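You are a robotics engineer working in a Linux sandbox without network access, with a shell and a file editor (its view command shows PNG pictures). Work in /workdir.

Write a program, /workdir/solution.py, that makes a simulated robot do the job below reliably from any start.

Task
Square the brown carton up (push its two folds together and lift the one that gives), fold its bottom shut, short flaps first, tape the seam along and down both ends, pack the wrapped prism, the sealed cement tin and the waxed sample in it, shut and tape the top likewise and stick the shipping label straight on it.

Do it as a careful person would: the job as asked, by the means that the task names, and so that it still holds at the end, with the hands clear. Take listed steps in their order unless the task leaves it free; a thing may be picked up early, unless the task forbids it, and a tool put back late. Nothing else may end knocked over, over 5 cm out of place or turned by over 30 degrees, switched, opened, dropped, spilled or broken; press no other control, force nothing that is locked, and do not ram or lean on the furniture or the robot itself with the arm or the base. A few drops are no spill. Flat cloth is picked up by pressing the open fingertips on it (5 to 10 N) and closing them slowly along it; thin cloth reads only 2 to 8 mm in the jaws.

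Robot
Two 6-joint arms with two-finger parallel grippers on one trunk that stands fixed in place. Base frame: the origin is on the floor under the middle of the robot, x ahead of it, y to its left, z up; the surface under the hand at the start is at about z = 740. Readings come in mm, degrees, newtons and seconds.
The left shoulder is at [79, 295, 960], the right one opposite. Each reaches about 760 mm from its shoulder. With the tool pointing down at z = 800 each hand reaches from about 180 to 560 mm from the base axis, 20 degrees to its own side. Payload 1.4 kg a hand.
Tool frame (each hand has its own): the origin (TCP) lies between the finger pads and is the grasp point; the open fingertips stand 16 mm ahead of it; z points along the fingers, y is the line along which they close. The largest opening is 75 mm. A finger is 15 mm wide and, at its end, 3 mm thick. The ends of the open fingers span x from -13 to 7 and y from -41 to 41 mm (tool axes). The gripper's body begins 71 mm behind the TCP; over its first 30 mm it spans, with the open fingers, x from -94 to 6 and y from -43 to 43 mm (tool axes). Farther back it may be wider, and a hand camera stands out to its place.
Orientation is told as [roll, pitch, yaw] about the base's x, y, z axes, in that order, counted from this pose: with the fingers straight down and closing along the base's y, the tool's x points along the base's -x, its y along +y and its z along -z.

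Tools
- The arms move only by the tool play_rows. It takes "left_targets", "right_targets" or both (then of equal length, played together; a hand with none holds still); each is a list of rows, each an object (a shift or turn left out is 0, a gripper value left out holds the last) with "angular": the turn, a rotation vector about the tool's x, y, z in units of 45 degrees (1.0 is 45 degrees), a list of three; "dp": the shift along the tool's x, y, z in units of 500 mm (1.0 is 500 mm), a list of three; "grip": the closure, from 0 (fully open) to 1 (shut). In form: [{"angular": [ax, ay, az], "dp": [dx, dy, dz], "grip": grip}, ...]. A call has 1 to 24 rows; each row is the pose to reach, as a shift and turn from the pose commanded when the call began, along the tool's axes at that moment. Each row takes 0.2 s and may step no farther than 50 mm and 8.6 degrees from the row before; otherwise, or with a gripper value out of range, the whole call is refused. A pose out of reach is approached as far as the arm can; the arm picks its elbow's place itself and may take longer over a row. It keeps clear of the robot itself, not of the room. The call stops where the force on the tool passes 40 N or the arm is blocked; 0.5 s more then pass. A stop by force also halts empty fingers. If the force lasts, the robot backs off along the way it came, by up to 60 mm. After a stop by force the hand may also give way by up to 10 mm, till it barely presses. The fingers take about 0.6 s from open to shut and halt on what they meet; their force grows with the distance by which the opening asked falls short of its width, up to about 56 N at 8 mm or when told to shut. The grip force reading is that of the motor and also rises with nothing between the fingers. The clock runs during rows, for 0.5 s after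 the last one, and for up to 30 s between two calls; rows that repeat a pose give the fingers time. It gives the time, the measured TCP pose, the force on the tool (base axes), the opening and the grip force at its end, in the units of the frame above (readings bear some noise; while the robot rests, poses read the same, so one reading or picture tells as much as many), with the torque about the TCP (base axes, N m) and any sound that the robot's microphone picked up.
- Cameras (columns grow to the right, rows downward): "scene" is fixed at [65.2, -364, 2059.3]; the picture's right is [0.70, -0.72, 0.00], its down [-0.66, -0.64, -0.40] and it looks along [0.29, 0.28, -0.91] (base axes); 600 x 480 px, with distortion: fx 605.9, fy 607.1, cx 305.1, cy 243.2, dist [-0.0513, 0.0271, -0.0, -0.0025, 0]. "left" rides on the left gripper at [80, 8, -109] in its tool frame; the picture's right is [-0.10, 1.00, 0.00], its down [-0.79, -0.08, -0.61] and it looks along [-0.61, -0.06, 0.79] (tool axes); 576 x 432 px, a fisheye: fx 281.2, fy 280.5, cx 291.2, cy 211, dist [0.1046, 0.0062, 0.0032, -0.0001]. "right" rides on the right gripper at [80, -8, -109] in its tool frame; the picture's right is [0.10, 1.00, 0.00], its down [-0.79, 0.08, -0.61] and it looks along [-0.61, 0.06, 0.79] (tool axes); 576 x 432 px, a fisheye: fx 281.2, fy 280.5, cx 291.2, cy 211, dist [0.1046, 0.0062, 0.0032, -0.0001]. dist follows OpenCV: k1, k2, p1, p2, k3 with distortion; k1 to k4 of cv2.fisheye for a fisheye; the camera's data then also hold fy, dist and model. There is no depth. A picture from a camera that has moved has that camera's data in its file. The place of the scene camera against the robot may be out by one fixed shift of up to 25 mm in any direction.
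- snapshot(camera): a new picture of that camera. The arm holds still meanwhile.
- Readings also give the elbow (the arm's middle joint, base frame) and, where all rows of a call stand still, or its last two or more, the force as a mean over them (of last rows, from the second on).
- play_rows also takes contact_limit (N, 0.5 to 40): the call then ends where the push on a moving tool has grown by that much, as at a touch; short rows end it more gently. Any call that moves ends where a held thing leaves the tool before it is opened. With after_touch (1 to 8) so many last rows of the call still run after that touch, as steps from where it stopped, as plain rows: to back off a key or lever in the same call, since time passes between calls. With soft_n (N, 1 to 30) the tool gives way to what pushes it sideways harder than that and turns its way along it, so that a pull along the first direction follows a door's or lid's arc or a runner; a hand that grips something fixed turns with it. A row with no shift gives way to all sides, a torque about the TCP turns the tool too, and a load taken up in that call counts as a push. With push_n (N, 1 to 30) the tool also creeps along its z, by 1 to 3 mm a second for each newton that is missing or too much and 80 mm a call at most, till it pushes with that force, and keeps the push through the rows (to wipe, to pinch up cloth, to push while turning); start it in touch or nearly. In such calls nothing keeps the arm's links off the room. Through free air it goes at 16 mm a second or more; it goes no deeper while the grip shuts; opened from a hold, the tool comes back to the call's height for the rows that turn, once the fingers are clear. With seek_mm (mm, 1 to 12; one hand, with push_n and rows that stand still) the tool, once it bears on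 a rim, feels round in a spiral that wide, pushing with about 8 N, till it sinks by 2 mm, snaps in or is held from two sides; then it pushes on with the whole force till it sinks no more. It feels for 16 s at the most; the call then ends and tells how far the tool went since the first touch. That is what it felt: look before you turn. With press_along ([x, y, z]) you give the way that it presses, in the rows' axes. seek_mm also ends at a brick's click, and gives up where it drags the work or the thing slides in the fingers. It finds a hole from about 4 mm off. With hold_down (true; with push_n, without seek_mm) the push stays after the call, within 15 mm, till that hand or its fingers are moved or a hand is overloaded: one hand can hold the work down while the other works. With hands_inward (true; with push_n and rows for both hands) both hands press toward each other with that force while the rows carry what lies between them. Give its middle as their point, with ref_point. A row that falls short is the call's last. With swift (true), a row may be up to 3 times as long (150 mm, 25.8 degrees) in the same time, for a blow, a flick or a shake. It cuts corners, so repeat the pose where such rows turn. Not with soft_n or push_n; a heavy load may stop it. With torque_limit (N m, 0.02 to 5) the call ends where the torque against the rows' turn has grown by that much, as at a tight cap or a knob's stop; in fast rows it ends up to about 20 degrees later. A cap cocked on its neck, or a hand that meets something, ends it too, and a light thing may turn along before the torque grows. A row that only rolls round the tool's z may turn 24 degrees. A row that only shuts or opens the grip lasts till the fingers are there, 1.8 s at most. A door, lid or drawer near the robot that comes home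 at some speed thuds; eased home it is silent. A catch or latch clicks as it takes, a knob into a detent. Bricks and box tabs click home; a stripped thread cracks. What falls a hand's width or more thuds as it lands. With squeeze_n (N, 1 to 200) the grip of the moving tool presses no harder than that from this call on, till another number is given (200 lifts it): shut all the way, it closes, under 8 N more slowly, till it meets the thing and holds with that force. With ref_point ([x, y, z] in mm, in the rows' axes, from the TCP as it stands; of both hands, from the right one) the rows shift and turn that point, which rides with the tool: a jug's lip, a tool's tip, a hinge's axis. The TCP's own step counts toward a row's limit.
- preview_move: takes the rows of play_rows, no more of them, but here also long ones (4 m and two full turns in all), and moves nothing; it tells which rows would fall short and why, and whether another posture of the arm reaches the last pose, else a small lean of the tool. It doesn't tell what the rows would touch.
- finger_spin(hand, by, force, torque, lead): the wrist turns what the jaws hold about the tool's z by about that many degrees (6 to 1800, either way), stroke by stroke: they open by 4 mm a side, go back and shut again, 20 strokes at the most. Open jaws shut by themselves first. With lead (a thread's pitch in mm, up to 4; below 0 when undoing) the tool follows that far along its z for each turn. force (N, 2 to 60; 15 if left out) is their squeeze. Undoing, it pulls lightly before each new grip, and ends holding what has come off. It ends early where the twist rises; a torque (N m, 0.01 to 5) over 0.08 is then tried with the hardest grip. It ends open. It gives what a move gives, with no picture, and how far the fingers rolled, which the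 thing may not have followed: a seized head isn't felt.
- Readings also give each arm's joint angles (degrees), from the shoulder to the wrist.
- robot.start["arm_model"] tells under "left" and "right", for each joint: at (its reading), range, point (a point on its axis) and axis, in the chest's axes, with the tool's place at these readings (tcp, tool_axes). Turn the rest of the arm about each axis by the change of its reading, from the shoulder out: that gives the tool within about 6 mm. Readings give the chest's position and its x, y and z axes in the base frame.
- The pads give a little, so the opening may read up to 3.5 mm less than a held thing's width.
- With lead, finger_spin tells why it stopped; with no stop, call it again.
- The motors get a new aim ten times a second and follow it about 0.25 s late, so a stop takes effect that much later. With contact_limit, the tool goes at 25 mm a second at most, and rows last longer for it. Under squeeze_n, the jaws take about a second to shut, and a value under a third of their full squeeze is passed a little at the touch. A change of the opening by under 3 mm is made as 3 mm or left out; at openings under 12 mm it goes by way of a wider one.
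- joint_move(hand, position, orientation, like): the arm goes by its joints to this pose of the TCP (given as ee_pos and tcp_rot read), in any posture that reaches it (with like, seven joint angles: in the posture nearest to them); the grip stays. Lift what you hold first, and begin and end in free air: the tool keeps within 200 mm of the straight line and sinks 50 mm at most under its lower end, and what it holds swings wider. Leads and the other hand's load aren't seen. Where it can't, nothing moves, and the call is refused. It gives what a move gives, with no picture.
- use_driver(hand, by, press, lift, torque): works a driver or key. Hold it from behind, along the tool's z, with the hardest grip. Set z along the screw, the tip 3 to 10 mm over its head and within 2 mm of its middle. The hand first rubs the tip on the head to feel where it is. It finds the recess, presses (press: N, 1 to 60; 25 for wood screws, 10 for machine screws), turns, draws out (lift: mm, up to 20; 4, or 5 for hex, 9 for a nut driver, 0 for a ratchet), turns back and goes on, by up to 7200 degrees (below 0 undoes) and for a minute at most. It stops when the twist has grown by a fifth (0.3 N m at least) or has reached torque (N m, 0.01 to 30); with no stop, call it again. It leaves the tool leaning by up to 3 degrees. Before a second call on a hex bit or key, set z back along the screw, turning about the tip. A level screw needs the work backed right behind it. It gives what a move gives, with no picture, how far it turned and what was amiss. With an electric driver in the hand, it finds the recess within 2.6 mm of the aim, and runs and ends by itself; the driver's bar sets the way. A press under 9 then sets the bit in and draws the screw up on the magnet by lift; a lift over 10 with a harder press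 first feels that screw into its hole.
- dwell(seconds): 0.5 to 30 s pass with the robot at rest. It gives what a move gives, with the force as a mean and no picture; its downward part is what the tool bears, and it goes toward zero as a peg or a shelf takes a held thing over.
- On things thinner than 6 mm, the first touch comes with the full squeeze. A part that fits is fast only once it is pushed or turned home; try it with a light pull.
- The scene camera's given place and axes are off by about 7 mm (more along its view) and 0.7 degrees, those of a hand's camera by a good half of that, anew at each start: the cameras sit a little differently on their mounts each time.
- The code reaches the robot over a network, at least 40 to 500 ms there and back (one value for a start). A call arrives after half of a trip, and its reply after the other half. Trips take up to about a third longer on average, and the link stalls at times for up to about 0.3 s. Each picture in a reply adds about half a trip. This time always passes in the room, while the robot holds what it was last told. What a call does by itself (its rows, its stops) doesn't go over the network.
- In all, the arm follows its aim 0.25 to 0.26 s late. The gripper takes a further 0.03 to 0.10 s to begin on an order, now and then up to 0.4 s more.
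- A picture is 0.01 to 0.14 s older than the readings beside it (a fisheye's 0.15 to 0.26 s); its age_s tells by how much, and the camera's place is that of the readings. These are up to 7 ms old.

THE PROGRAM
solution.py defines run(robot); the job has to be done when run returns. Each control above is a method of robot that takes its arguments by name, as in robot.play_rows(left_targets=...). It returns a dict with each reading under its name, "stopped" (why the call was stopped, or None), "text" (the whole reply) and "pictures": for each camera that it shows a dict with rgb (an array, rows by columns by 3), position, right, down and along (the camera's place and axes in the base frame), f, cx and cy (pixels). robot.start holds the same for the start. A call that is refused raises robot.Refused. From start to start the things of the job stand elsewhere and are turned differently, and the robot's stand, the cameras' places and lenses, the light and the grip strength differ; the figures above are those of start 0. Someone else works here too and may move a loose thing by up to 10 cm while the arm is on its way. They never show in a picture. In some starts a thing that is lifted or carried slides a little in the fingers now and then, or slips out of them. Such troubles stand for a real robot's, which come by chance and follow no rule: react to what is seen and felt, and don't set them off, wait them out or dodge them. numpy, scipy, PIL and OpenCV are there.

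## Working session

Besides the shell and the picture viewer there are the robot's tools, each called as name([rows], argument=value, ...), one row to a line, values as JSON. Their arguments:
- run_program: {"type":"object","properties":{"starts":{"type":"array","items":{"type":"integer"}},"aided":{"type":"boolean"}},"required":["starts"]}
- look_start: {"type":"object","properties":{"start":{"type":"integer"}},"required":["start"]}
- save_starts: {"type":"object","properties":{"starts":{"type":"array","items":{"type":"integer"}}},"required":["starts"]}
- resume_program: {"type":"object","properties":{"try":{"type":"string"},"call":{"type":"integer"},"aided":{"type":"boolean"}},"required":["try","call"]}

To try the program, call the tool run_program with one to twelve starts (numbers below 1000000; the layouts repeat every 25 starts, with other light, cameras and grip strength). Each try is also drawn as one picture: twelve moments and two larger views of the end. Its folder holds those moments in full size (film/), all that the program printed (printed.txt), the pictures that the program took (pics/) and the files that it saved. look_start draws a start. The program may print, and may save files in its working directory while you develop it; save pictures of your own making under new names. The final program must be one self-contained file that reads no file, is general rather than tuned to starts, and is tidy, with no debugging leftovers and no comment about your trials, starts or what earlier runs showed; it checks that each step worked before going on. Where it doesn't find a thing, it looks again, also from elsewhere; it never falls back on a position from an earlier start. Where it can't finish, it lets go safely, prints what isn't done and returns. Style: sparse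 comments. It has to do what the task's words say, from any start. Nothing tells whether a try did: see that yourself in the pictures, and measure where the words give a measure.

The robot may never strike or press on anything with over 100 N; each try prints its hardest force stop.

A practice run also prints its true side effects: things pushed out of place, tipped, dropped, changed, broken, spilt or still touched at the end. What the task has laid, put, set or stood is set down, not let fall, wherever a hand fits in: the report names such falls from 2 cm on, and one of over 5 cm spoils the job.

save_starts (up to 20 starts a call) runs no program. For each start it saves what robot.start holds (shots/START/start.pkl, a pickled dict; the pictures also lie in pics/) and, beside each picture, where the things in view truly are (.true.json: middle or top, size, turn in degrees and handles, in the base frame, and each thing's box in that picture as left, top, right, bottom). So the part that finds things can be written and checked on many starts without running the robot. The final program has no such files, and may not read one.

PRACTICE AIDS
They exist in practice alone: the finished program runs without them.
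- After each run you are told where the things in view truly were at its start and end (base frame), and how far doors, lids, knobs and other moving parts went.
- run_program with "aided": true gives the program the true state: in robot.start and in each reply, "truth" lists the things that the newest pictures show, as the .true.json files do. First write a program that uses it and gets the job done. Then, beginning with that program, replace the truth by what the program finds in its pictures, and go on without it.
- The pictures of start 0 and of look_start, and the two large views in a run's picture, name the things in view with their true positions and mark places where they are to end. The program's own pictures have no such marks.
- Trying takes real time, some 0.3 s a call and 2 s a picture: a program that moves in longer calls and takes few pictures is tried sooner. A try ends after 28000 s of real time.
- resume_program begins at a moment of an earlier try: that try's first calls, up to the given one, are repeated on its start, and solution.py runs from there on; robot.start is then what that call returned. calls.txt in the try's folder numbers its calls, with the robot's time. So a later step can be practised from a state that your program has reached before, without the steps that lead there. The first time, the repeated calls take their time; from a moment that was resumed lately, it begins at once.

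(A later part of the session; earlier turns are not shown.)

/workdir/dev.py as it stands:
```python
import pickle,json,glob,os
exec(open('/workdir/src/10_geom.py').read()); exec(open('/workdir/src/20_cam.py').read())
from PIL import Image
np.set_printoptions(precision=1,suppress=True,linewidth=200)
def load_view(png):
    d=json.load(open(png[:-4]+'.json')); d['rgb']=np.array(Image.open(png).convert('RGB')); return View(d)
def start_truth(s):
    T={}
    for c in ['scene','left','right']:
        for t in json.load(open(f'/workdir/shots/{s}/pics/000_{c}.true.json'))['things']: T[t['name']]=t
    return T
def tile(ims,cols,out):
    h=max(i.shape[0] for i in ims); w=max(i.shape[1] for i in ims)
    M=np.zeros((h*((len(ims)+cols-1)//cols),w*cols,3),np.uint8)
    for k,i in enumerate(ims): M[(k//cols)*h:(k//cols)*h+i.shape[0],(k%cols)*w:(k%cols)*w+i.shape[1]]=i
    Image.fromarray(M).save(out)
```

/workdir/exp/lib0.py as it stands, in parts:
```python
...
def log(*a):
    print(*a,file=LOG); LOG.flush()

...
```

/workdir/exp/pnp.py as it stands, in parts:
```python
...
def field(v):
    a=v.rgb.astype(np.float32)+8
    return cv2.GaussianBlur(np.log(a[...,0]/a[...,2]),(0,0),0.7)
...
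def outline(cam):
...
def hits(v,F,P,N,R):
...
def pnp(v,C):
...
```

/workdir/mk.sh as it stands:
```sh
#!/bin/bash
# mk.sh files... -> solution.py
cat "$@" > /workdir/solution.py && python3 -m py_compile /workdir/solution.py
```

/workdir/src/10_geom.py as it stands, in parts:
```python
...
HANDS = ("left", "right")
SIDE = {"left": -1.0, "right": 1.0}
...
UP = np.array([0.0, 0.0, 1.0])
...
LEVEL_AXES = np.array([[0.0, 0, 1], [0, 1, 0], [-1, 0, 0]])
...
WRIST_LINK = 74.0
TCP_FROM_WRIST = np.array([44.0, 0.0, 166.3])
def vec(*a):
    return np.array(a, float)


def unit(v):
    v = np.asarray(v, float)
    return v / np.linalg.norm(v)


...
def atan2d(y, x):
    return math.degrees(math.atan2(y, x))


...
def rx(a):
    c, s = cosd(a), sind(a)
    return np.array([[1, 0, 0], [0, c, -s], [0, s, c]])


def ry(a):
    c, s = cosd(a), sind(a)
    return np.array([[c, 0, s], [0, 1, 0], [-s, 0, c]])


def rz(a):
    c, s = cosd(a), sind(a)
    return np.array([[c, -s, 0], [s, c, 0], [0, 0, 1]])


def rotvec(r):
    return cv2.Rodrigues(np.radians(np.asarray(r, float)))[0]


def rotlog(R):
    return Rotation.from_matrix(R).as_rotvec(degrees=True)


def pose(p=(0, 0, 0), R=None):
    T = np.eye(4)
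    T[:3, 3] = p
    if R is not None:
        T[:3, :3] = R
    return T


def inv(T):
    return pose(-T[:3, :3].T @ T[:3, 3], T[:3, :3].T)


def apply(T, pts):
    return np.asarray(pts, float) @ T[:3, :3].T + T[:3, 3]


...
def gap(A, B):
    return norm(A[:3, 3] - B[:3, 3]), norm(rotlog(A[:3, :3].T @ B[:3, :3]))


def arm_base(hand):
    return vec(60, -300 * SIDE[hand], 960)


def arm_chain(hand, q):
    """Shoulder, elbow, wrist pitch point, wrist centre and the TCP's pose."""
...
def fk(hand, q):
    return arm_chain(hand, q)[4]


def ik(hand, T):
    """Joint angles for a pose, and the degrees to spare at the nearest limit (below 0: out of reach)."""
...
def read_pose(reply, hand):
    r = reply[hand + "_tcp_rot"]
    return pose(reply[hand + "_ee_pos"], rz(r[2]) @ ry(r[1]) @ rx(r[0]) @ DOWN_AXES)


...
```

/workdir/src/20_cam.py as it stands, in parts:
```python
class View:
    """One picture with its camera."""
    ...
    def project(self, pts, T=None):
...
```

View /workdir/v/a.png

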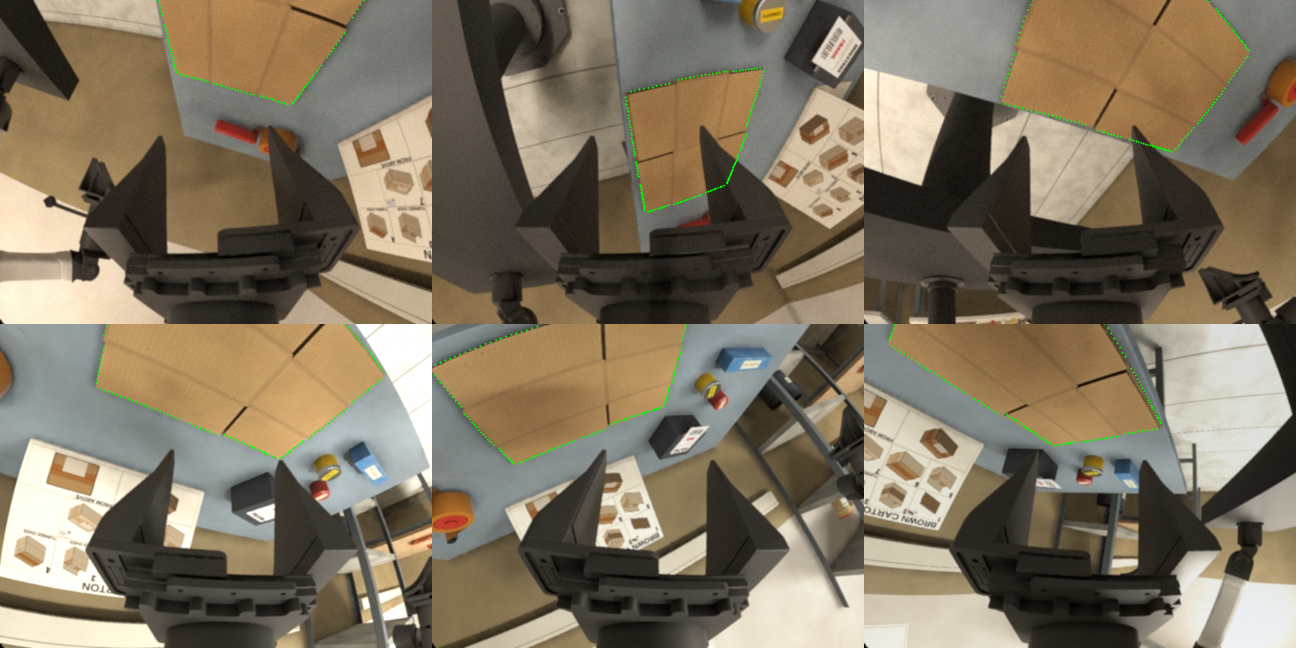

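```bash
cd /workdir; cat > exp/ba.py <<'E'
__name__='x'
exec(open('/workdir/exp/pnp.py').read())
import sys
run=sys.argv[1]
D=pickle.load(open(f'runs/{run}/data.pkl','rb')); O=pickle.load(open(f'runs/{run}/pnp.pkl','rb')); tr=D['truth']
a,b=np.array(tr['brown carton']['centre']),np.array(tr['brown carton back wall']['pivot'])
C=pose([a[0],a[1],740],rz(atan2d(b[1]-a[1],b[0]-a[0])))
def grav(h,q):
    sh,el,pi,wr,T=arm_chain(h,q); s=SIDE[h]
    M=[(1.5,(sh+el)/2,1),(1.0,(el+pi)/2,2),(0.45,(pi+wr)/2,3),(0.4,wr,4),(0.7,apply(T,[-44,0,-100]),5)]
    ac=rz(s*q[0])[:,1]; ov=np.cross(unit(wr-pi),ac)
    ax=[(sh,UP),(sh,ac),(el,ac),(pi,ac),(wr,-s*ov),(wr,s*T[:3,2])]
    return np.array([sum(np.cross(p-o,-UP*m*9.81e-3)@A for m,p,l in M if l>=j) for j,(o,A) in enumerate(ax)])
for h in HANDS:
    obs=[]
    for d,o in zip(D['data'],O):
        if d['h']!=h: continue
        v=View(d['pic']); v.T=o['cam']
        P0,N0=outline(apply(inv(C),v.T[:3,3])); P=apply(C,P0); N=N0@C[:3,:3].T
        good,m,n=hits(v,field(v),P,N,4)
        cls=np.where(abs(N0[:,1])>0.5,np.where(P0[:,0]<40,0,1),np.where(abs(P0[:,1])<50,2,3)+2*(N0[:,0]>0))
        obs.append((v,P[good],N[good],cls[good],m[good],n[good],ik(h,d['T'])[0],o['mount'],grav(h,d['q2']),np.tanh(o['dq']/2),o))
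    print(h,'mount sd',np.std([o[7][:3,3] for o in obs],0))
    def model(x,ob,use):
        q=ob[6]+x[:6]*use[0]+x[12:18]*ob[8]*use[1]+x[18:24]*ob[9]*use[2]+x[24:30]*np.tanh(ob[8]/0.03)*use[3]
        B=pose(arm_base(h))@pose(x[36:39]*use[4],rotvec(x[39:42]*use[4]))@pose(-arm_base(h))
        return B@fk(h,q)@pose(x[6:9],rotvec(x[9:12]))@ob[7]
    for use in([0,0,0,0,0],[1,0,0,0,0],[1,1,0,0,0],[1,0,1,0,0],[1,1,0,1,0],[1,1,0,0,1],[1,1,1,1,1]):
        def f(x):
            return np.concatenate([((ob[0].project(ob[1]+ob[2]*x[30:36][ob[3]][:,None],model(x,ob,use))-ob[4])*ob[5]).sum(1) for ob in obs]+[x/5])
        r=least_squares(f,np.zeros(42),loss='soft_l1',f_scale=0.5); x=r.x
        np.set_printoptions(precision=2)
        print(use,'rms',r.fun.std().round(2),'med',np.median(abs(r.fun)).round(2),'off',x[:6],'tool',x[6:12].round(1),*[x[s] for s,u in zip((slice(12,18),slice(18,24),slice(24,30),slice(36,42)),use[1:]) if u])
    print('outline',x[30:36])
E
python3 exp/ba.py 007_start20
python3 - <<'E'
exec(open('/workdir/dev.py').read())
ims=[]
for h in HANDS:
    M=[];A=[]
    for s in range(25):
        d=pickle.load(open(f'shots/{s}/start.pkl','rb')); v=View(d['pictures'][h]); m=inv(read_pose(d,h))@v.T; M.append(np.r_[m[:3,3],rotlog(m[:3,:3]),v.f,v.c]); A.append(v.rgb.mean(2)<65)
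    print(np.mean(M,0).round(2).tolist(),np.std(M,0)); ims.append(np.dstack([np.mean(A,0)*255]*3).astype(np.uint8))
tile(ims,2,'v/a.png')
E
```

```text
left mount sd [0.2 0.2 0.2]
[0, 0, 0, 0, 0] rms 6.23 med 3.07 off [0. 0. 0. 0. 0. 0.] tool [  9.    2.2 -11.5   1.2   3.7   1.6]
[1, 0, 0, 0, 0] rms 2.54 med 1.17 off [-1.7  -0.35  1.07  4.07 -1.09 -2.37] tool [ 0.9  4.6 -8.4  0.4  0.1  0.1]
[1, 1, 0, 0, 0] rms 2.03 med 0.97 off [-0.96  1.03 -0.05  4.63 -1.47 -2.44] tool [ 4.4  6.6 -1.8  0.5 -0.2  0. ] [-0.   -0.09 -0.32  1.55  0.22  0.  ]
[1, 0, 1, 0, 0] rms 2.2 med 1.01 off [-1.58  0.45 -0.16  5.12 -0.78 -2.4 ] tool [ 0.3  4.8 -8.4  0.6 -0.3  0. ] [-0.19 -0.14 -0.09 -0.23  0.05 -0.39]
[1, 1, 0, 1, 0] rms 1.99 med 0.93 off [ -0.86   0.48   0.33 -55.71  -1.35  -2.42] tool [ 4.5  6.7 -1.9  0.5 -0.1  0. ] [ 0.   -0.09 -0.43  1.53  0.26 -0.  ] [-0.    0.48  0.33 60.18  0.01  0.  ]
[1, 1, 0, 0, 1] rms 1.98 med 0.85 off [ 0.14 -2.34  0.27  4.46 -1.97 -1.99] tool [ 1.4  4.4 -1.   0.  -0.5 -0.1] [-0.    0.04  0.14  0.67  0.65 -0.  ] [-15.64 153.36  -3.62   0.04   1.12  -0.15]
[1, 1, 1, 1, 1] rms 1.62 med 0.55 off [  0.13   0.12  -0.93 -34.26  -1.46  -1.92] tool [ 1.2  4.3 -1.3  0.3 -0.5 -0.1] [ 0.    0.01  0.32  0.36  2.12 -0.  ] [-0.15 -0.12 -0.01 -0.11  0.06 -0.13] [ 0.    0.12 -0.93 39.58  0.02 -0.  ] [ -6.82 103.76  -5.86  -0.87  -0.3   -0.14]
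outline [  4.5    4.57  98.7   97.65 -86.29 -86.36]
right mount sd [0.13 0.17 0.13]
[0, 0, 0, 0, 0] rms 1.55 med 0.91 off [0. 0. 0. 0. 0. 0.] tool [  0.7  -7.3 -10.   -0.4  -0.8  -0.1]
[1, 0, 0, 0, 0] rms 0.92 med 0.54 off [-0.22  0.21  0.15 -0.53 -0.83 -1.07] tool [ 1.1 -4.6 -9.8  0.3 -0.5  0.7]
[1, 1, 0, 0, 0] rms 0.88 med 0.52 off [-0.2  -0.46  1.34 -0.65 -0.83 -1.07] tool [ 0.2 -4.7 -7.8  0.3 -0.3  0.7] [-0.    0.03 -0.19  0.52  0.31  0.  ]
[1, 0, 1, 0, 0] rms 0.78 med 0.44 off [-0.15  0.41 -0.16 -0.3  -0.83 -1.03] tool [ 1.4 -4.3 -9.2  0.4 -0.7  0.7] [-0.21 -0.03 -0.02 -0.06 -0.1  -0.1 ]
[1, 1, 0, 1, 0] rms 0.77 med 0.48 off [-0.6  -0.39  0.77 -0.89 -0.96 -1.16] tool [ 1.1 -3.7 -7.7  0.4 -0.4  0.5] [ 0.    0.03 -0.18  0.53 -0.68  0.  ] [-0.   -0.39  0.77  0.23  0.28  0.  ]
[1, 1, 0, 0, 1] rms 0.82 med 0.48 off [-0.1  -0.91  1.49 -0.57 -0.84 -1.01] tool [-1.  -5.7 -6.4  0.1 -0.4  0.9] [ 0.    0.09 -0.11  0.5   1.53 -0.  ] [ 1.08  3.49 -2.43 -0.36 -0.86 -0.09]
[1, 1, 1, 1, 1] rms 0.62 med 0.35 off [-0.17 -0.38  0.45 -0.61 -0.91 -1.08] tool [-0.  -4.6 -5.3  0.3 -0.5  0.7] [-0.    0.07 -0.06  0.55  0.58 -0.  ] [-0.19 -0.04 -0.03 -0.05 -0.08 -0.09] [ 0.   -0.38  0.45  0.13  0.19  0.  ] [-0.47  0.69 -1.7  -0.11 -0.66 -0.17]
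outline [ 0.66 -0.49 -0.97  0.05  0.11 -0.15]
[79.73, 6.09, -108.7, -28.48, -31.35, 91.74, 281.2, 280.5, 291.2, 211.0] [0.5 0.1 0.8 0.1 0.1 0.1 0.  0.  0.  0. ]
[80.21, -7.46, -108.13, -30.6, -27.71, 81.08, 281.2, 280.5, 291.2, 211.0] [0.4 0.2 0.6 0.1 0.1 0.1 0.  0.  0.  0. ]
```

View /workdir/v/a.png

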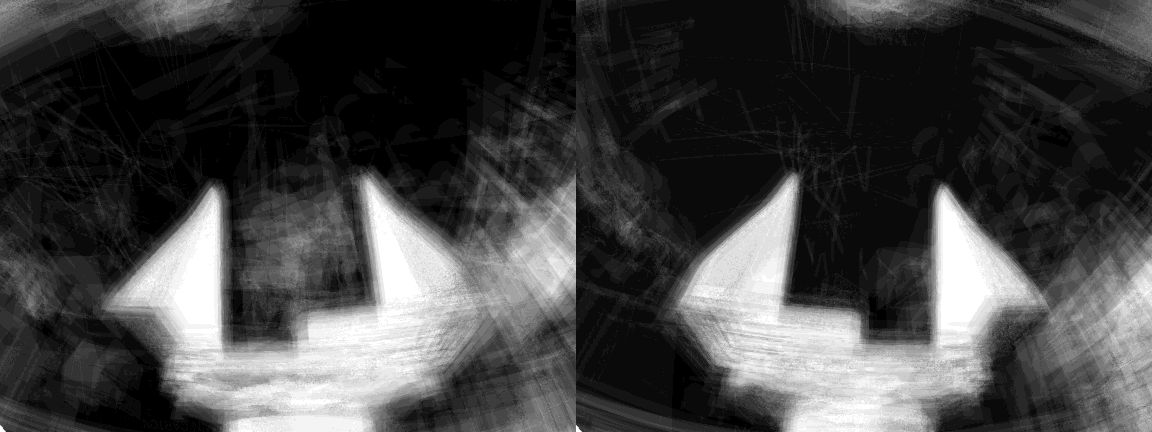

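```bash
cd /workdir; python3 - <<'E'
s=open('exp/ba.py').read()
s=s.replace("        def f(x):\n","        def f(x):\n            for ob in obs: ob[0].f=vec(281.2,280.5)*(1+x[42]/100+vec(0,x[45])/300); ob[0].c=vec(291.2,211)+x[43:45]; ob[0].k[0]=0.1046+x[46]/100\n")
s=s.replace("np.zeros(42)","np.zeros(47)").replace("x[6:12].round(1),","x[6:12].round(1),'lens',x[42:].round(1),").replace("[x/5]","[x/5,x[30:36]*3,x[24:30]*3,x[36:42]]")
s=s.replace("for use in([0,0,0,0,0],[1,0,0,0,0],[1,1,0,0,0],[1,0,1,0,0],[1,1,0,1,0],[1,1,0,0,1],[1,1,1,1,1])","for use in([1,0,0,0,0],[1,1,0,0,0],[1,0,1,0,0],[1,1,1,1,1])")
open('exp/ba.py','w').write(s)
E
python3 exp/ba.py 007_start20
```

```text
left mount sd [0.2 0.2 0.2]
[1, 0, 0, 0, 0] rms 2.48 med 1.15 off [-1.63  0.03  0.41  4.64 -1.02 -1.88] tool [-8.4  6.7  5.6 -0.9  0.5 -0.2] lens [-2.9  7.1 -4.1 -5.  -1.1]
[1, 1, 0, 0, 0] rms 2.61 med 0.93 off [-1.14  2.48 -1.43  5.5  -1.09 -2.45] tool [2.8 4.9 8.6 0.2 1.3 0.1] lens [ -1.4  -0.2 -11.6  -2.7  -1.7] [-0.   -0.11 -0.19  0.88 -0.82  0.  ]
[1, 0, 1, 0, 0] rms 2.14 med 0.91 off [-1.49  0.91 -0.88  5.72 -0.59 -1.74] tool [-9.2 10.3  1.1 -1.1 -0.8 -0.5] lens [-2.2 12.   0.8 -2.7 -1.3] [-0.24 -0.19 -0.13 -0.25 -0.03 -0.41]
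[1, 1, 1, 1, 1] rms 1.68 med 0.61 off [-0.01  0.76 -3.79  5.5  -1.32 -1.77] tool [ 2.3  6.   5.9 -0.2  0.2 -0.2] lens [-0.9  2.7 -7.2 -0.9 -1.1] [ 0.   -0.01  0.54 -0.03  1.85  0.  ] [-0.16 -0.15 -0.01 -0.13  0.04 -0.19] [ 0.    0.   -0.01  0.87  0.03 -0.  ] [16.12  9.88 -5.27 -0.28 -0.53  0.  ]
outline [3.3  3.44 6.44 5.58 0.37 0.42]
right mount sd [0.13 0.17 0.13]
[1, 0, 0, 0, 0] rms 0.9 med 0.49 off [-0.28  0.23  0.23 -0.64 -0.84 -0.98] tool [ 0.3 -7.1 -8.2  0.8  0.1  0.9] lens [ 0.  -3.8 -3.  -2.1 -0.2]
[1, 1, 0, 0, 0] rms 0.86 med 0.46 off [-0.33 -0.41  1.39 -0.76 -0.85 -1.07] tool [-1.6 -6.5 -6.9  0.7 -0.1  1. ] lens [-0.1 -3.  -1.  -2.3 -0.3] [-0.    0.03 -0.18  0.51  0.24  0.  ]
[1, 0, 1, 0, 0] rms 0.78 med 0.42 off [-0.24  0.45 -0.18 -0.31 -0.85 -0.97] tool [  1.2  -5.8 -10.8   0.7  -0.4   0.8] lens [ 0.5 -2.3 -0.6 -1.8 -0. ] [-0.2  -0.04 -0.02 -0.05 -0.1  -0.09]
[1, 1, 1, 1, 1] rms 0.61 med 0.33 off [-0.36 -0.54  0.89 -0.76 -0.92 -1.1 ] tool [-0.8 -5.1 -4.2  0.4 -0.4  0.8] lens [-0.1 -0.7 -0.4 -1.  -0.3] [ 0.    0.06 -0.06  0.53  0.48 -0.  ] [-0.18 -0.05 -0.03 -0.05 -0.08 -0.07] [-0.   -0.    0.    0.12  0.2   0.  ] [-1.01  0.76 -0.24 -0.12 -0.6  -0.01]
outline [ 0.71 -0.41 -0.58  0.4   0.13 -0.05]
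```

```bash
cd /workdir; cat >> exp/ba.py <<'E'
    if h=='left' and len(sys.argv)>2:
        ims=[];rs=[]
        for ob in obs:
            e=((ob[0].project(ob[1],model(x,ob,use))-ob[4])*ob[5]).sum(1); rs.append(e.std())
            im=ob[0].rgb.copy()
            for p in ob[0].project(ob[1],model(x,ob,use)): cv2.circle(im,(int(p[0]+.5),int(p[1]+.5)),1,(0,255,0),-1)
            for p in ob[4]: im[int(p[1]+.5),int(p[0]+.5)]=(255,0,0)
            ims.append(im)
        print(np.round(rs,1)); tile([ims[i] for i in np.argsort(rs)[::-1][:3]],3,'v/a.png')
        break
E
python3 exp/ba.py 007_start20 v | tail -1
```

```text
[6.9 2.8 3.4 1.5 1.  2.1 1.6 1.2 0.7 2.7 2.2 1.9 1.8 2.  2.2 2.3 2.6 2.3 1.7 1.4 1.6 2.2]
```

View /workdir/v/a.png

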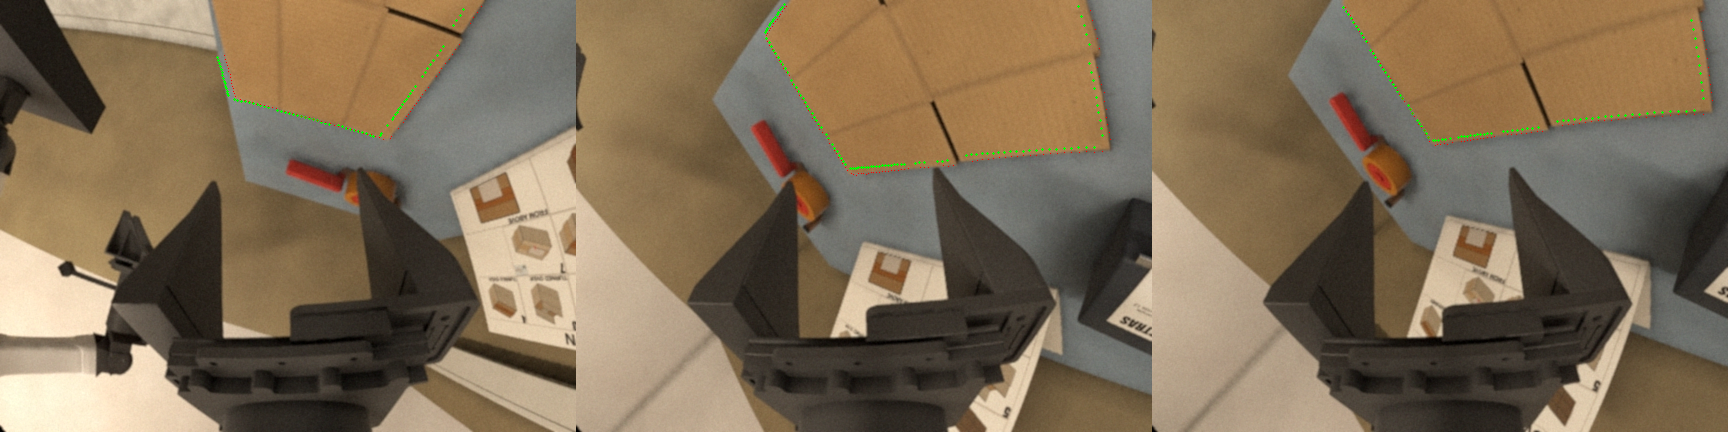

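```bash
cd /workdir; cat > exp/ba2.py <<'E'
src=open('/workdir/exp/ba.py').read(); exec(src[:src.index('for h in HANDS:\n    obs')])
np.set_printoptions(precision=2)
def fk2(h,q,L):
    s=SIDE[h]; Y=rz(s*q[0])
    sh=arm_base(h)+Y@vec(20,0,0); el=sh+Y@ry(q[1])@vec(0,L[4],264+L[0]); pi=el+Y@ry(q[1]+q[2]-90)@vec(245+L[1],0,60)
    P=Y@ry(q[1]+q[2]+q[3]-90); wr=pi+P@vec(74+L[2],0,L[3]); R=P@rz(-s*(q[4]-90))@rx(s*q[5])@LEVEL_AXES
    return pose(wr+R@TCP_FROM_WRIST,R)
G=['off','tool','grav','dir','gain','base','link','play','sin','cos']
PR=dict(off=4,tool=vec(4,4,4,1,1,1),grav=1,dir=.5,gain=3,base=vec(20,20,20,2,2,2),link=10,play=1,sin=2,cos=2)
for h in HANDS:
    obs=[]
    for d,o in zip(D['data'],O):
        if d['h']!=h: continue
        v=View(d['pic']); v.T=o['cam']
        P0,N0=outline(apply(inv(C),v.T[:3,3])); P=apply(C,P0); N=N0@C[:3,:3].T
        good,m,n=hits(v,field(v),P,N,4)
        obs.append((v,P[good],N[good],0,m[good],n[good],ik(h,d['T'])[0],o['mount'],grav(h,d['q2']),np.tanh(o['dq']/1),o))
    def model(X,ob):
        g=lambda k:X.get(k,np.zeros(6)); q=ob[6]; qc=q-[20,20,90,45,90,0]
        q=q+g('off')+g('grav')*ob[8]+g('dir')*ob[9]+g('gain')*qc/100+g('play')*np.tanh(ob[8]/0.05)+g('sin')*np.sin(np.radians(2*q))+g('cos')*np.cos(np.radians(2*q))
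        B=pose(arm_base(h))@pose(g('base')[:3],rotvec(g('base')[3:]))@pose(-arm_base(h))
        return B@fk2(h,q,g('link'))@ob[7]@pose(g('tool')[:3],rotvec(g('tool')[3:]))
    def fit(use):
        un=lambda x:{k:x[6*i:6*i+6]*PR[k] for i,k in enumerate(use)}
        f=lambda x:np.concatenate([((ob[0].project(ob[1],model(un(x),ob))-ob[4])*ob[5]).sum(1) for ob in obs]+[x*3])
        r=least_squares(f,np.zeros(6*len(use)),loss='soft_l1',f_scale=1); return r.fun.std(),un(r.x)
    use=['off','tool']
    for it in range(3):
        res={k:fit(use+[k]) for k in G if k not in use}
        print(h,{k:round(float(r[0]),2) for k,r in res.items()}); k=min(res,key=lambda k:res[k][0]); use.append(k)
    for kk,x in res[k][1].items(): print('   ',kk,x)
E
python3 exp/ba2.py 007_start20
```

```text
left {'grav': 2.72, 'dir': 2.86, 'gain': 2.35, 'base': 2.26, 'link': 2.63, 'play': 3.3, 'sin': 2.76, 'cos': 2.44}
left {'grav': 2.03, 'dir': 1.79, 'gain': 1.73, 'link': 1.78, 'play': 2.21, 'sin': 1.85, 'cos': 1.66}
left {'grav': 1.65, 'dir': 1.4, 'gain': 1.47, 'link': 1.59, 'play': 1.67, 'sin': 1.34}
    off [-0.22 -0.17 -4.09  8.06 -2.27 -1.97]
    tool [ 2.11  1.65 -6.21 -0.98  0.48  0.18]
    base [ 20.86  11.26 -28.04  -0.36   0.25   0.05]
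    cos [ 1.16  1.44  1.06  0.98 -0.42  0.01]
    sin [0.3  0.75 0.45 1.51 0.16 0.08]
right {'grav': 0.97, 'dir': 0.89, 'gain': 0.97, 'base': 0.91, 'link': 0.99, 'play': 0.94, 'sin': 1.0, 'cos': 0.99}
right {'grav': 0.83, 'gain': 0.85, 'base': 0.77, 'link': 0.85, 'play': 0.83, 'sin': 0.87, 'cos': 0.84}
right {'grav': 0.74, 'gain': 0.75, 'link': 0.75, 'play': 0.72, 'sin': 0.75, 'cos': 0.75}
    off [-0.38  0.51  0.19 -0.93 -0.97 -0.52]
    tool [-4.07  2.03 -7.31 -0.58 -0.44 -0.04]
    dir [-0.19 -0.03 -0.02 -0.04 -0.09 -0.07]
    base [-2.55  3.04  1.56 -0.57 -0.51 -0.09]
    play [-0.    0.03  0.01  0.25  0.09  0.  ]
```

```bash
cd /workdir; python3 - <<'E'
exec(open('/workdir/dev.py').read())
for o in pickle.load(open('runs/007_start20/pnp.pkl','rb'))[:22]:
    R=o['T'][:3,:3]; w=rotlog(o['Tt'][:3,:3]@R.T); dp=o['Tt'][:3,3]-o['T'][:3,3]
    print(o['n'],np.round(o['q']).astype(int),np.sign(o['dq']).astype(int),'dp',dp,'w',w,'wt',R.T@w)
E
```

```text
77 [ 29  50  42  60  56 -22] [ 1  1 -1 -1 -1  1] dp [-4.1 11.6 -9.4] w [ 1.5  4.8 -2.3] wt [ 3.7  3.8 -1.4]
90 [21 48 56 42 54 22] [-1 -1  1 -1 -1  1] dp [ -3.2  12.2 -12.5] w [ 1.4  4.8 -1.9] wt [-0.6  5.1 -1.8]
109 [21 47 60 45 53 20] [-1 -1  1  1 -1 -1] dp [-4.8  9.4 -6.1] w [ 2.   4.7 -1.3] wt [-1.2  4.7 -2.1]
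107 [ 16  -2 134  -4  67   3] [-1 -1  1 -1  1 -1] dp [  5.6  10.7 -21.3] w [ 0.9  4.6 -2.3] wt [ 1.8  4.9 -0.8]
152 [ 37   0 113  36  97   5] [ 1  1 -1  1  1  1] dp [  3.2  19.9 -13. ] w [ 2.4  4.3 -2.2] wt [1.3 4.8 2.2]
152 [ 41   0 111  36 100   5] [ 1  1 -1 -1  1 -1] dp [  4.1  21.  -14.9] w [ 2.8  4.4 -2.3] wt [1.5 5.  2.3]
133 [22 18 89 58 50 30] [-1  1 -1  1 -1  1] dp [ 7.1 14.4 -1.7] w [ 1.   4.3 -1.6] wt [-1.1  4.2 -1.7]
140 [ 53  -1 122  40 106 -11] [ 1 -1  1 -1  1 -1] dp [ 10.5  21.6 -10.6] w [ 3.2  4.3 -2.1] wt [2.9 4.1 2.9]
132 [ 57  -2 121  39 105 -16] [ 1 -1 -1 -1 -1 -1] dp [ 10.5  23.2 -11.5] w [ 3.9  3.7 -2.1] wt [3.  4.  2.8]
138 [ 29 -12 137   4  64  14] [-1 -1  1 -1 -1  1] dp [  6.8  15.4 -21.1] w [ 2.   3.8 -1.8] wt [ 0.4  4.5 -0.9]
131 [ 39 -11 136   4  67   2] [ 1  1 -1  1  1 -1] dp [ 10.2  18.3 -20.7] w [ 2.4  3.1 -1.7] wt [ 1.2  4.  -0.6]
131 [ 39  -6 136   1  67   1] [-1  1 -1 -1 -1 -1] dp [  8.6  17.2 -20. ] w [ 2.5  3.3 -1.9] wt [ 1.4  4.3 -0.6]
131 [48 35 62 77 89 36] [ 1  1 -1  1  1  1] dp [ 8.2 24.6 -1.9] w [ 2.7  3.9 -1.8] wt [-1.7  4.5  1.6]
91 [54 53 48 61 90  0] [ 1  1 -1 -1  1 -1] dp [10.9 33.6 -5.6] w [ 2.6  4.  -2.1] wt [2.3 4.4 1.5]
88 [54 54 47 60 91  1] [-1  1  1  1  1  1] dp [ 9.2 32.  -4.9] w [ 2.6  4.  -2.7] wt [2.4 4.5 2.1]
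130 [ 48  17 108  18 101  19] [-1 -1  1 -1  1  1] dp [  5.9  22.7 -16.8] w [ 3.9  3.7 -2.6] wt [-0.   5.2  2.9]
69 [ 46  17 100  40  85 -83] [-1  1 -1  1 -1 -1] dp [ 8.4 13.  -7.5] w [ 3.2  5.  -2.7] wt [ 6.2 -1.5  1.5]
65 [ 47  18 100  42  84 -78] [ 1  1  1  1 -1  1] dp [11.  16.3 -6. ] w [ 3.2  4.8 -2.4] wt [ 6.1 -0.8  1.3]
158 [ 26   9 101  52  85  58] [-1 -1  1  1  1  1] dp [-2.3 15.9 -6.9] w [ 1.4  5.1 -2.3] wt [-3.7  4.3  1.5]
143 [ 17  10 108  48  64  31] [-1  1  1 -1 -1 -1] dp [ 1.2 13.3 -3.4] w [ 0.2  4.5 -1.7] wt [-1.1  4.7 -0.6]
145 [ 17  10 107  49  64  26] [ 1 -1 -1  1  1 -1] dp [ 1.6 14.9 -5. ] w [ 0.2  4.2 -1.3] wt [-0.6  4.3 -0.9]
113 [17 30 87 60 51 17] [ 1  1 -1  1 -1 -1] dp [ 7.4 14.7 -0.3] w [-0.2  3.8 -0.9] wt [ 0.4  3.5 -1.5]
```

```bash
cd /workdir
./mk.sh src/[123]0*.py exp/lib0.py exp/e3.py
```

```text
(no output)
```

run_program(starts=[19,3], aided=true)

```text
start 19: the program ran to its end; ended at 211 s after 141 calls; force stops 0; side effects: none; picture: runs/008_start19/film.png
truly, at the start (base frame, mm): brown carton middle [497.0, 6.0, 742.0], turned -96.0 degrees; wrapped prism middle [327.0, 183.0, 760.0], turned -85.0 degrees; brown carton inside top [453.0, 11.0, 818.0], turned -96.0 degrees; sealed cement tin middle [416.0, 201.0, 760.0], turned 142.0 degrees; waxed sample middle [340.0, 338.0, 760.0], turned -47.0 degrees; shipping label middle [569.0, 245.0, 815.0], turned -63.0 degrees; brown carton front bottom flap middle [409.0, 16.0, 742.0], turned to 0.0 degrees (shut 90.0, open 0.0); brown carton left bottom flap middle [417.0, 51.0, 748.0], turned to 0.0 degrees (shut 90.0, open 0.0); brown carton back bottom flap middle [393.0, -133.0, 751.0], turned to 0.0 degrees (shut 90.0, open 0.0); brown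 carton left wall middle [501.0, 41.0, 748.0], turned to 2.0 degrees (shut 90.0, open 0.0); brown carton back wall middle [481.0, -143.0, 751.0], turned to 178.0 degrees (shut 90.0, open 0.0); label feeder middle [593.0, 257.0, 777.0], turned -63.0 degrees; brown carton left top flap middle [586.0, 32.0, 748.0], turned to 0.0 degrees (shut 90.0, open 0.0); brown carton front top flap middle [586.0, -3.0, 742.0], turned to 0.0 degrees (shut 90.0, open 0.0); brown carton back top flap middle [569.0, -152.0, 751.0], turned to 0.0 degrees (shut 90.0, open 0.0)
truly, at the end (base frame, mm): wrapped prism middle [327.0, 183.0, 760.0], turned -85.0 degrees; brown carton inside top [453.0, 11.0, 818.0], turned -96.0 degrees; sealed cement tin middle [416.0, 201.0, 760.0], turned 142.0 degrees; waxed sample middle [340.0, 338.0, 760.0], turned -47.0 degrees; shipping label middle [569.0, 245.0, 815.0], turned -63.0 degrees; red tape gun middle [566.0, -411.0, 769.0], turned 16.0 degrees; brown carton right bottom flap middle [393.0, -168.0, 744.0], turned to -0.0 degrees (shut 90.0, open 0.0); brown carton back bottom flap middle [393.0, -133.0, 751.0], turned to 0.0 degrees (shut 90.0, open 0.0); label feeder middle [593.0, 257.0, 777.0], turned -63.0 degrees; brown carton back wall middle [481.0, -143.0, 751.0], turned to 178.0 degrees (shut 90.0, open 0.0)
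truly, parts that move: brown carton front bottom flap turns from 90 (shut) to 0 (open) degrees: 0 at the start, 0 to 0 on the way, 0 at the end; brown carton left bottom flap turns from 90 (shut) to 0 (open) degrees: 0 at the start, 0 to 0 on the way, 0 at the end; brown carton back bottom flap turns from 90 (shut) to 0 (open) degrees: 0 at the start, 0 to 0 on the way, 0 at the end; brown carton left wall turns from 90 (shut) to 0 (open) degrees: 2 at the start, 2 to 2 on the way, 2 at the end; brown carton back wall turns from 90 (shut) to 0 (open) degrees: 178 at the start, 178 to 178 on the way, 178 at the end; brown carton left top flap turns from 90 (shut) to 0 (open) degrees: 0 at the start, 0 to 0 on the way, 0 at the end; brown carton front top flap turns from 90 (shut) to 0 (open) degrees: 0 at the start, 0 to 0 on the way, 0 at the end; brown carton back top flap turns from 90 (shut) to 0 (open) degrees: 0 at the start, 0 to 0 on the way, 0 at the end

start 3: the program ran to its end; ended at 215 s after 140 calls; force stops 0; side effects: none; picture: runs/008_start3/film.png
truly, at the start (base frame, mm): brown carton middle [462.0, -30.0, 742.0], turned -95.0 degrees; wrapped prism middle [276.0, 168.0, 760.0], turned 108.0 degrees; brown carton inside top [418.0, -26.0, 818.0], turned -95.0 degrees; sealed cement tin middle [375.0, 173.0, 760.0], turned 152.0 degrees; waxed sample middle [329.0, 332.0, 760.0], turned 135.0 degrees; shipping label middle [459.0, 256.0, 815.0], turned -72.0 degrees; brown carton left bottom flap middle [381.0, 13.0, 748.0], turned to 0.0 degrees (shut 90.0, open 0.0); brown carton front bottom flap middle [373.0, -22.0, 742.0], turned to 0.0 degrees (shut 90.0, open 0.0); label feeder middle [484.0, 264.0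, 777.0], turned -72.0 degrees; brown carton back bottom flap middle [359.0, -171.0, 751.0], turned to 0.0 degrees (shut 90.0, open 0.0); brown carton left wall middle [465.0, 5.0, 748.0], turned to 2.0 degrees (shut 90.0, open 0.0); brown carton back wall middle [448.0, -180.0, 751.0], turned to 178.0 degrees (shut 90.0, open 0.0); brown carton left top flap middle [550.0, -4.0, 748.0], turned to 0.0 degrees (shut 90.0, open 0.0); brown carton front top flap middle [550.0, -39.0, 742.0], turned to 0.0 degrees (shut 90.0, open 0.0); brown carton back top flap middle [536.0, -188.0, 751.0], turned to 0.0 degrees (shut 90.0, open 0.0)
truly, at the end (base frame, mm): brown carton middle [462.0, -30.0, 742.0], turned -95.0 degrees; wrapped prism middle [276.0, 168.0, 760.0], turned 108.0 degrees; brown carton inside top [418.0, -26.0, 818.0], turned -95.0 degrees; sealed cement tin middle [375.0, 173.0, 760.0], turned 152.0 degrees; waxed sample middle [329.0, 332.0, 760.0], turned 135.0 degrees; shipping label middle [459.0, 256.0, 815.0], turned -72.0 degrees; label feeder middle [484.0, 264.0, 777.0], turned -72.0 degrees; brown carton right bottom flap middle [360.0, -206.0, 744.0], turned to -0.0 degrees (shut 90.0, open 0.0); red tape gun middle [538.0, -411.0, 769.0], turned 20.0 degrees; brown carton right wall middle [444.0, -215.0, 744.0], turned to 2.0 degrees (shut 90.0, open 0.0); brown carton back bottom flap middle [359.0, -171.0, 751.0], turned to 0.0 degrees (shut 90.0, open 0.0); brown carton back wall middle [448.0, -180.0, 751.0], turned to 178.0 degrees (shut 90.0, open 0.0); brown carton back top flap middle [536.0, -188.0, 751.0], turned to 0.0 degrees (shut 90.0, open 0.0)
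truly, parts that move: brown carton left bottom flap turns from 90 (shut) to 0 (open) degrees: 0 at the start, 0 to 0 on the way, 0 at the end; brown carton front bottom flap turns from 90 (shut) to 0 (open) degrees: 0 at the start, 0 to 0 on the way, 0 at the end; brown carton back bottom flap turns from 90 (shut) to 0 (open) degrees: 0 at the start, 0 to 0 on the way, 0 at the end; brown carton left wall turns from 90 (shut) to 0 (open) degrees: 2 at the start, 2 to 2 on the way, 2 at the end; brown carton back wall turns from 90 (shut) to 0 (open) degrees: 178 at the start, 178 to 178 on the way, 178 at the end; brown carton left top flap turns from 90 (shut) to 0 (open) degrees: 0 at the start, 0 to 0 on the way, 0 at the end; brown carton front top flap turns from 90 (shut) to 0 (open) degrees: 0 at the start, 0 to 0 on the way, 0 at the end; brown carton back top flap turns from 90 (shut) to 0 (open) degrees: 0 at the start, 0 to 0 on the way, 0 at the end
```

```bash
cd /workdir; python3 exp/pnp.py 008_start19 008_start3; python3 - <<'E'
exec(open('/workdir/dev.py').read())
for r in ('008_start19','008_start3'):
  for o in pickle.load(open(f'runs/{r}/pnp.pkl','rb'))[::4]:
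    R=o['T'][:3,:3]; w=rotlog(o['Tt'][:3,:3]@R.T); dp=o['Tt'][:3,3]-o['T'][:3,3]
    print(o['h'][0],o['n'],round(o['res'],1),np.round(o['q']).astype(int),'dp',dp.round().astype(int),'w(arm)',rz(-SIDE[o['h']]*o['q'][0])@w)
E
(python3 exp/ba2.py 008_start19 > /tmp/a & python3 exp/ba2.py 008_start3 > /tmp/b; wait; cat /tmp/a /tmp/b)
```

```text
l 154 0.0 [ 39  -4 118  41  75  12] dp [ 4 -1 -4] w(arm) [-0.   0.3  1.6]
l 133 0.1 [37 46 54 76 81 42] dp [ 5  0 -4] w(arm) [0.3 0.2 1.4]
l 86 0.0 [ 38  18  95  24  80 -24] dp [ 0 -1  0] w(arm) [-0.9  0.6  1.3]
l 102 0.0 [ 16  -7 122  16  68  98] dp [ 8  4 -1] w(arm) [-1.3  2.   1. ]
l 146 0.1 [ 34   7  88  62 103  27] dp [ 2  0 -3] w(arm) [-0.5 -0.3  1.7]
l 156 0.0 [46 14 81 69 82 95] dp [ 5  7 -6] w(arm) [0.4 0.2 1.7]
r 145 0.1 [ 20  11  80  58  92 -75] dp [ 3 11 -7] w(arm) [-0.9  0.2  3.4]
r 135 0.0 [ 16 -10 117  55  62  73] dp [  0   2 -10] w(arm) [-0.4 -2.1  2.6]
r 145 0.1 [37 24 68 66 82 97] dp [  0  -3 -10] w(arm) [-0.6 -0.6  3.4]
r 93 0.1 [ 21  29  81  54  59 -79] dp [-1 10 -3] w(arm) [-0.2 -1.8  3. ]
r 90 0.1 [ 19   0 133   2  92 104] dp [ 2 -1 -9] w(arm) [-2.6  0.3  3.3]
l 148 0.1 [11 34 82 56 56 -9] dp [ 2  4 -6] w(arm) [0.3 2.1 1.3]
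l 91 0.4 [ 50   6  85  47 100  37] dp [  3   4 -12] w(arm) [0.3 1.5 1. ]
l 110 0.1 [48 20 67 61 78 -5] dp [  3   4 -11] w(arm) [0.5 1.9 1.4]
l 104 0.1 [20 25 92 44 61 99] dp [ 2  1 -8] w(arm) [1.2 2.6 1.3]
l 133 0.0 [ 20  12  88  50  67 -40] dp [ 1  2 -5] w(arm) [-0.1  2.3  0.9]
l 91 0.2 [ 10   3 138 -20  52  -8] dp [  1   1 -11] w(arm) [-1.   2.1  1.3]
r 155 0.1 [ 27 -11 115  59  99 -27] dp [-6  3 11] w(arm) [ 0.6 -2.4 -3. ]
r 92 0.0 [ 28 -11 117  49 111  75] dp [-8 11 13] w(arm) [ 0.7 -2.5 -2.9]
r 132 0.0 [32 33 75 70 93 82] dp [-5  3  7] w(arm) [-0.2 -2.1 -3.4]
r 151 0.4 [ 14 -17 129  41  84 -22] dp [-7 -1 12] w(arm) [ 1.4 -1.7 -3.1]
r 89 0.2 [ 3 14 76 74 84 42] dp [-1 -1  9] w(arm) [ 1.  -1.4 -2.9]
left {'grav': 1.01, 'dir': 0.74, 'gain': 0.92, 'base': 0.94, 'link': 1.03, 'play': 1.03, 'sin': 0.94, 'cos': 0.91}
left {'grav': 0.71, 'gain': 0.67, 'base': 0.67, 'link': 0.73, 'play': 0.72, 'sin': 0.69, 'cos': 0.66}
left {'grav': 0.64, 'gain': 0.64, 'base': 0.63, 'link': 0.66, 'play': 0.65, 'sin': 0.65}
    off [-0.13  0.56  0.01  0.4   0.19  1.44]
    tool [-0.35  4.9   1.91 -0.12 -0.07 -0.05]
    dir [-0.15 -0.08 -0.03 -0.06 -0.12 -0.13]
    cos [ 0.16 -0.22 -0.16 -0.04  0.05 -0.13]
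    base [ 1.43  0.39 -6.56 -0.38 -0.5   0.03]
right {'grav': 1.06, 'dir': 0.85, 'gain': 0.95, 'base': 0.86, 'link': 1.02, 'play': 1.09, 'sin': 0.96, 'cos': 0.94}
right {'grav': 0.83, 'gain': 0.8, 'base': 0.6, 'link': 0.8, 'play': 0.86, 'sin': 0.81, 'cos': 0.79}
right {'grav': 0.58, 'gain': 0.58, 'link': 0.59, 'play': 0.6, 'sin': 0.58, 'cos': 0.57}
    off [-0.32  0.6  -0.35  0.47 -1.46 -3.34]
    tool [-0.71  1.41  7.52  0.    0.05 -0.02]
    dir [-0.18 -0.05 -0.   -0.02 -0.09 -0.04]
    base [ 1.15  1.6  -3.22 -0.61 -0.72 -0.08]
    cos [ 0.1  -0.2  -0.17  0.13  0.19  0.05]
left {'grav': 1.17, 'dir': 1.06, 'gain': 1.13, 'base': 0.92, 'link': 1.21, 'play': 1.39, 'sin': 1.24, 'cos': 1.23}
left {'grav': 0.88, 'dir': 0.75, 'gain': 0.84, 'link': 0.89, 'play': 0.92, 'sin': 0.89, 'cos': 0.89}
left {'grav': 0.72, 'gain': 0.71, 'link': 0.74, 'play': 0.75, 'sin': 0.74, 'cos': 0.73}
    off [ 0.17  1.1  -0.51  2.34  0.39  1.17]
    tool [ 2.3  -0.7   2.12 -0.44 -0.04 -0.42]
    base [ 5.95  1.87 -7.41 -0.09 -1.28 -0.04]
    dir [-0.14 -0.07 -0.   -0.03 -0.02 -0.04]
    gain [-0.38 -0.04 -0.61 -0.86 -0.99 -0.11]
right {'grav': 0.91, 'dir': 1.1, 'gain': 0.91, 'base': 0.8, 'link': 0.97, 'play': 1.25, 'sin': 0.9, 'cos': 0.96}
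right {'grav': 0.73, 'dir': 0.69, 'gain': 0.77, 'link': 0.76, 'play': 0.76, 'sin': 0.77, 'cos': 0.75}
right {'grav': 0.62, 'gain': 0.64, 'link': 0.63, 'play': 0.64, 'sin': 0.66, 'cos': 0.65}
    off [-0.09 -0.24 -0.4  -2.45 -0.36  2.98]
    tool [-2.72  4.13 -8.41 -0.03 -0.16  0.26]
    base [-8.76  0.37  1.13 -0.51 -0.65 -0.02]
    dir [-0.13 -0.04 -0.06 -0.05 -0.07 -0.09]
    grav [0.   0.06 0.17 0.28 0.45 0.  ]
```

```bash
cd /workdir; python3 - <<'E'
s=open('exp/ba2.py').read()
s=s[:s.index("    use=['off','tool']")]+'''    allobs=obs; use=['off','tool','base','dir']; PR['base']=vec(50,50,50,3,3,3)
    for sel in (range(22),range(3,22),range(3,13),range(13,22)):
        obs=[allobs[i] for i in sel]; r,X=fit(use)
        print(round(r,2),X['off'],X['base'],X['tool'])
        print(np.array([(((ob[0].project(ob[1],model(X,ob))-ob[4])*ob[5]).sum(1)**2).mean()**.5 for ob in allobs]).round(1))
    print([round(gap(fk(h,d['q2']),d['T'])[0],1) for d in D['data'][:22]])
    break
'''
open('/tmp/b3.py','w').write(s)
E
python3 /tmp/b3.py 007_start20
```

```text
1.79 [-0.02  2.35 -2.54  7.7  -1.07 -2.08] [ 20.92   4.16 -18.76  -1.39  -0.98   0.01] [ 4.41  0.5  -6.29 -1.07 -0.13 -0.3 ]
[7.  2.3 3.6 1.6 1.2 0.9 0.9 0.8 1.  1.1 0.9 0.9 1.3 1.2 1.5 1.  0.7 1.2 0.7 1.  1.  1.9]
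0.84 [-0.3   0.2  -0.36  6.1  -1.71 -2.3 ] [ 22.2    1.72 -12.3   -0.23  -0.13   0.16] [ 3.8   1.88 -4.63 -0.77  0.05 -0.1 ]
[10.5  6.4  6.4  0.8  0.7  0.9  0.8  0.7  0.7  0.9  0.9  1.1  1.   0.9  1.2  0.9  0.5  1.   0.6  0.6  0.7  1. ]
0.73 [-0.09 -0.7  -0.57  7.03 -1.1  -2.19] [ 23.68   2.66 -19.88  -0.73   0.09   0.05] [ 2.48  4.6  -2.75 -0.52 -0.03 -0.15]
[9.3 7.6 7.4 0.7 0.6 0.8 0.6 0.7 0.6 0.7 0.9 0.9 0.6 2.4 3.3 2.4 1.3 1.2 1.2 0.7 0.8 1.6]
0.72 [-0.23 -1.38 -1.    7.44 -2.26 -2.16] [ 25.58   2.89 -22.81   0.42   0.09   0.13] [ 3.04  2.5  -6.24 -0.57  0.22  0.05]
[9.9 7.6 7.2 1.9 1.3 1.4 0.8 1.3 1.  1.8 2.5 2.3 2.4 0.9 1.  0.8 0.5 0.6 0.6 0.6 0.6 0.6]
[0.4, 0.4, 0.6, 0.3, 0.3, 0.4, 0.6, 0.5, 0.5, 0.2, 0.5, 0.4, 0.5, 0.5, 0.3, 0.5, 0.3, 0.6, 0.3, 0.3, 0.6, 0.2]
```

```bash
cd /workdir; cat >> src/10_geom.py <<'E'


def jacobian(hand, q):
    """Motion of the TCP (m, rad) for a radian of each joint."""
    shoulder, elbow, pitch, wrist, T = arm_chain(hand, q)
    s = SIDE[hand]
    across = rz(s * q[0])[:, 1]
    over = np.cross(wrist - pitch, across) / WRIST_LINK
    points = np.array([arm_base(hand), shoulder, elbow, pitch, wrist, wrist])
    turns = np.array([s * UP, across, across, across, -s * over, s * T[:3, 2]])
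    return np.vstack([np.cross(turns, T[:3, 3] - points).T / 1000, turns.T])
E
python3 - <<'E'
exec(open('/workdir/dev.py').read())
np.set_printoptions(precision=2)
for r in ('007_start20','008_start19','008_start3'):
  D=pickle.load(open(f'runs/{r}/data.pkl','rb'))['data']
  for h in HANDS:
    d=[x for x in D if x['h']==h]
    tau=np.array([jacobian(h,x['q2']).T@x['F'] for x in d]); e=np.array([x['q2']-x['cmd'] for x in d]); dq=np.array([x['cmd']-x['q0'] for x in d])
    kp=[np.polyfit(np.radians(e[:,j]),tau[:,j],1)[0] for j in range(6)]
    fb=np.array([np.polyfit(np.sign(dq[abs(dq[:,j])>4,j]),e[abs(dq[:,j])>4,j],1) for j in range(6)])
    print(r,h,'kp',np.array(kp).round(0),'f',-fb[:,0],'b',fb[:,1])
    for x in D: x.pop('pic',0)
E
```

```text
007_start20 left kp [-14.  -4.  30.  -5.   1.   2.] f [0.22 1.49 1.08 1.36 1.1  0.74] b [ 0.04  0.15  0.23 -0.09  0.   -0.01]
007_start20 right kp [ 15.  -5.  37. -15.   3.   1.] f [0.41 1.15 1.03 1.01 1.2  0.92] b [-0.    0.01  0.21  0.03 -0.02 -0.03]
008_start19 left kp [ 22.  -7.  42. -16.   1.   2.] f [0.38 1.46 0.92 1.16 1.08 1.01] b [0.06 0.04 0.1  0.12 0.05 0.07]
008_start19 right kp [ 10.  -4.  42. -16.   0.   3.] f [0.53 1.26 0.91 1.15 1.14 0.88] b [ 0.02  0.08  0.09  0.11 -0.02 -0.01]
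008_start3 left kp [17. -6. 34.  6.  2.  2.] f [0.21 1.41 1.18 1.33 0.95 0.82] b [ 0.09  0.14 -0.05  0.19  0.02  0.04]
008_start3 right kp [23. -4. 31. -5. -1.  4.] f [0.25 1.11 0.91 1.26 0.98 0.85] b [-0.02  0.1   0.03  0.06  0.02 -0.01]
```

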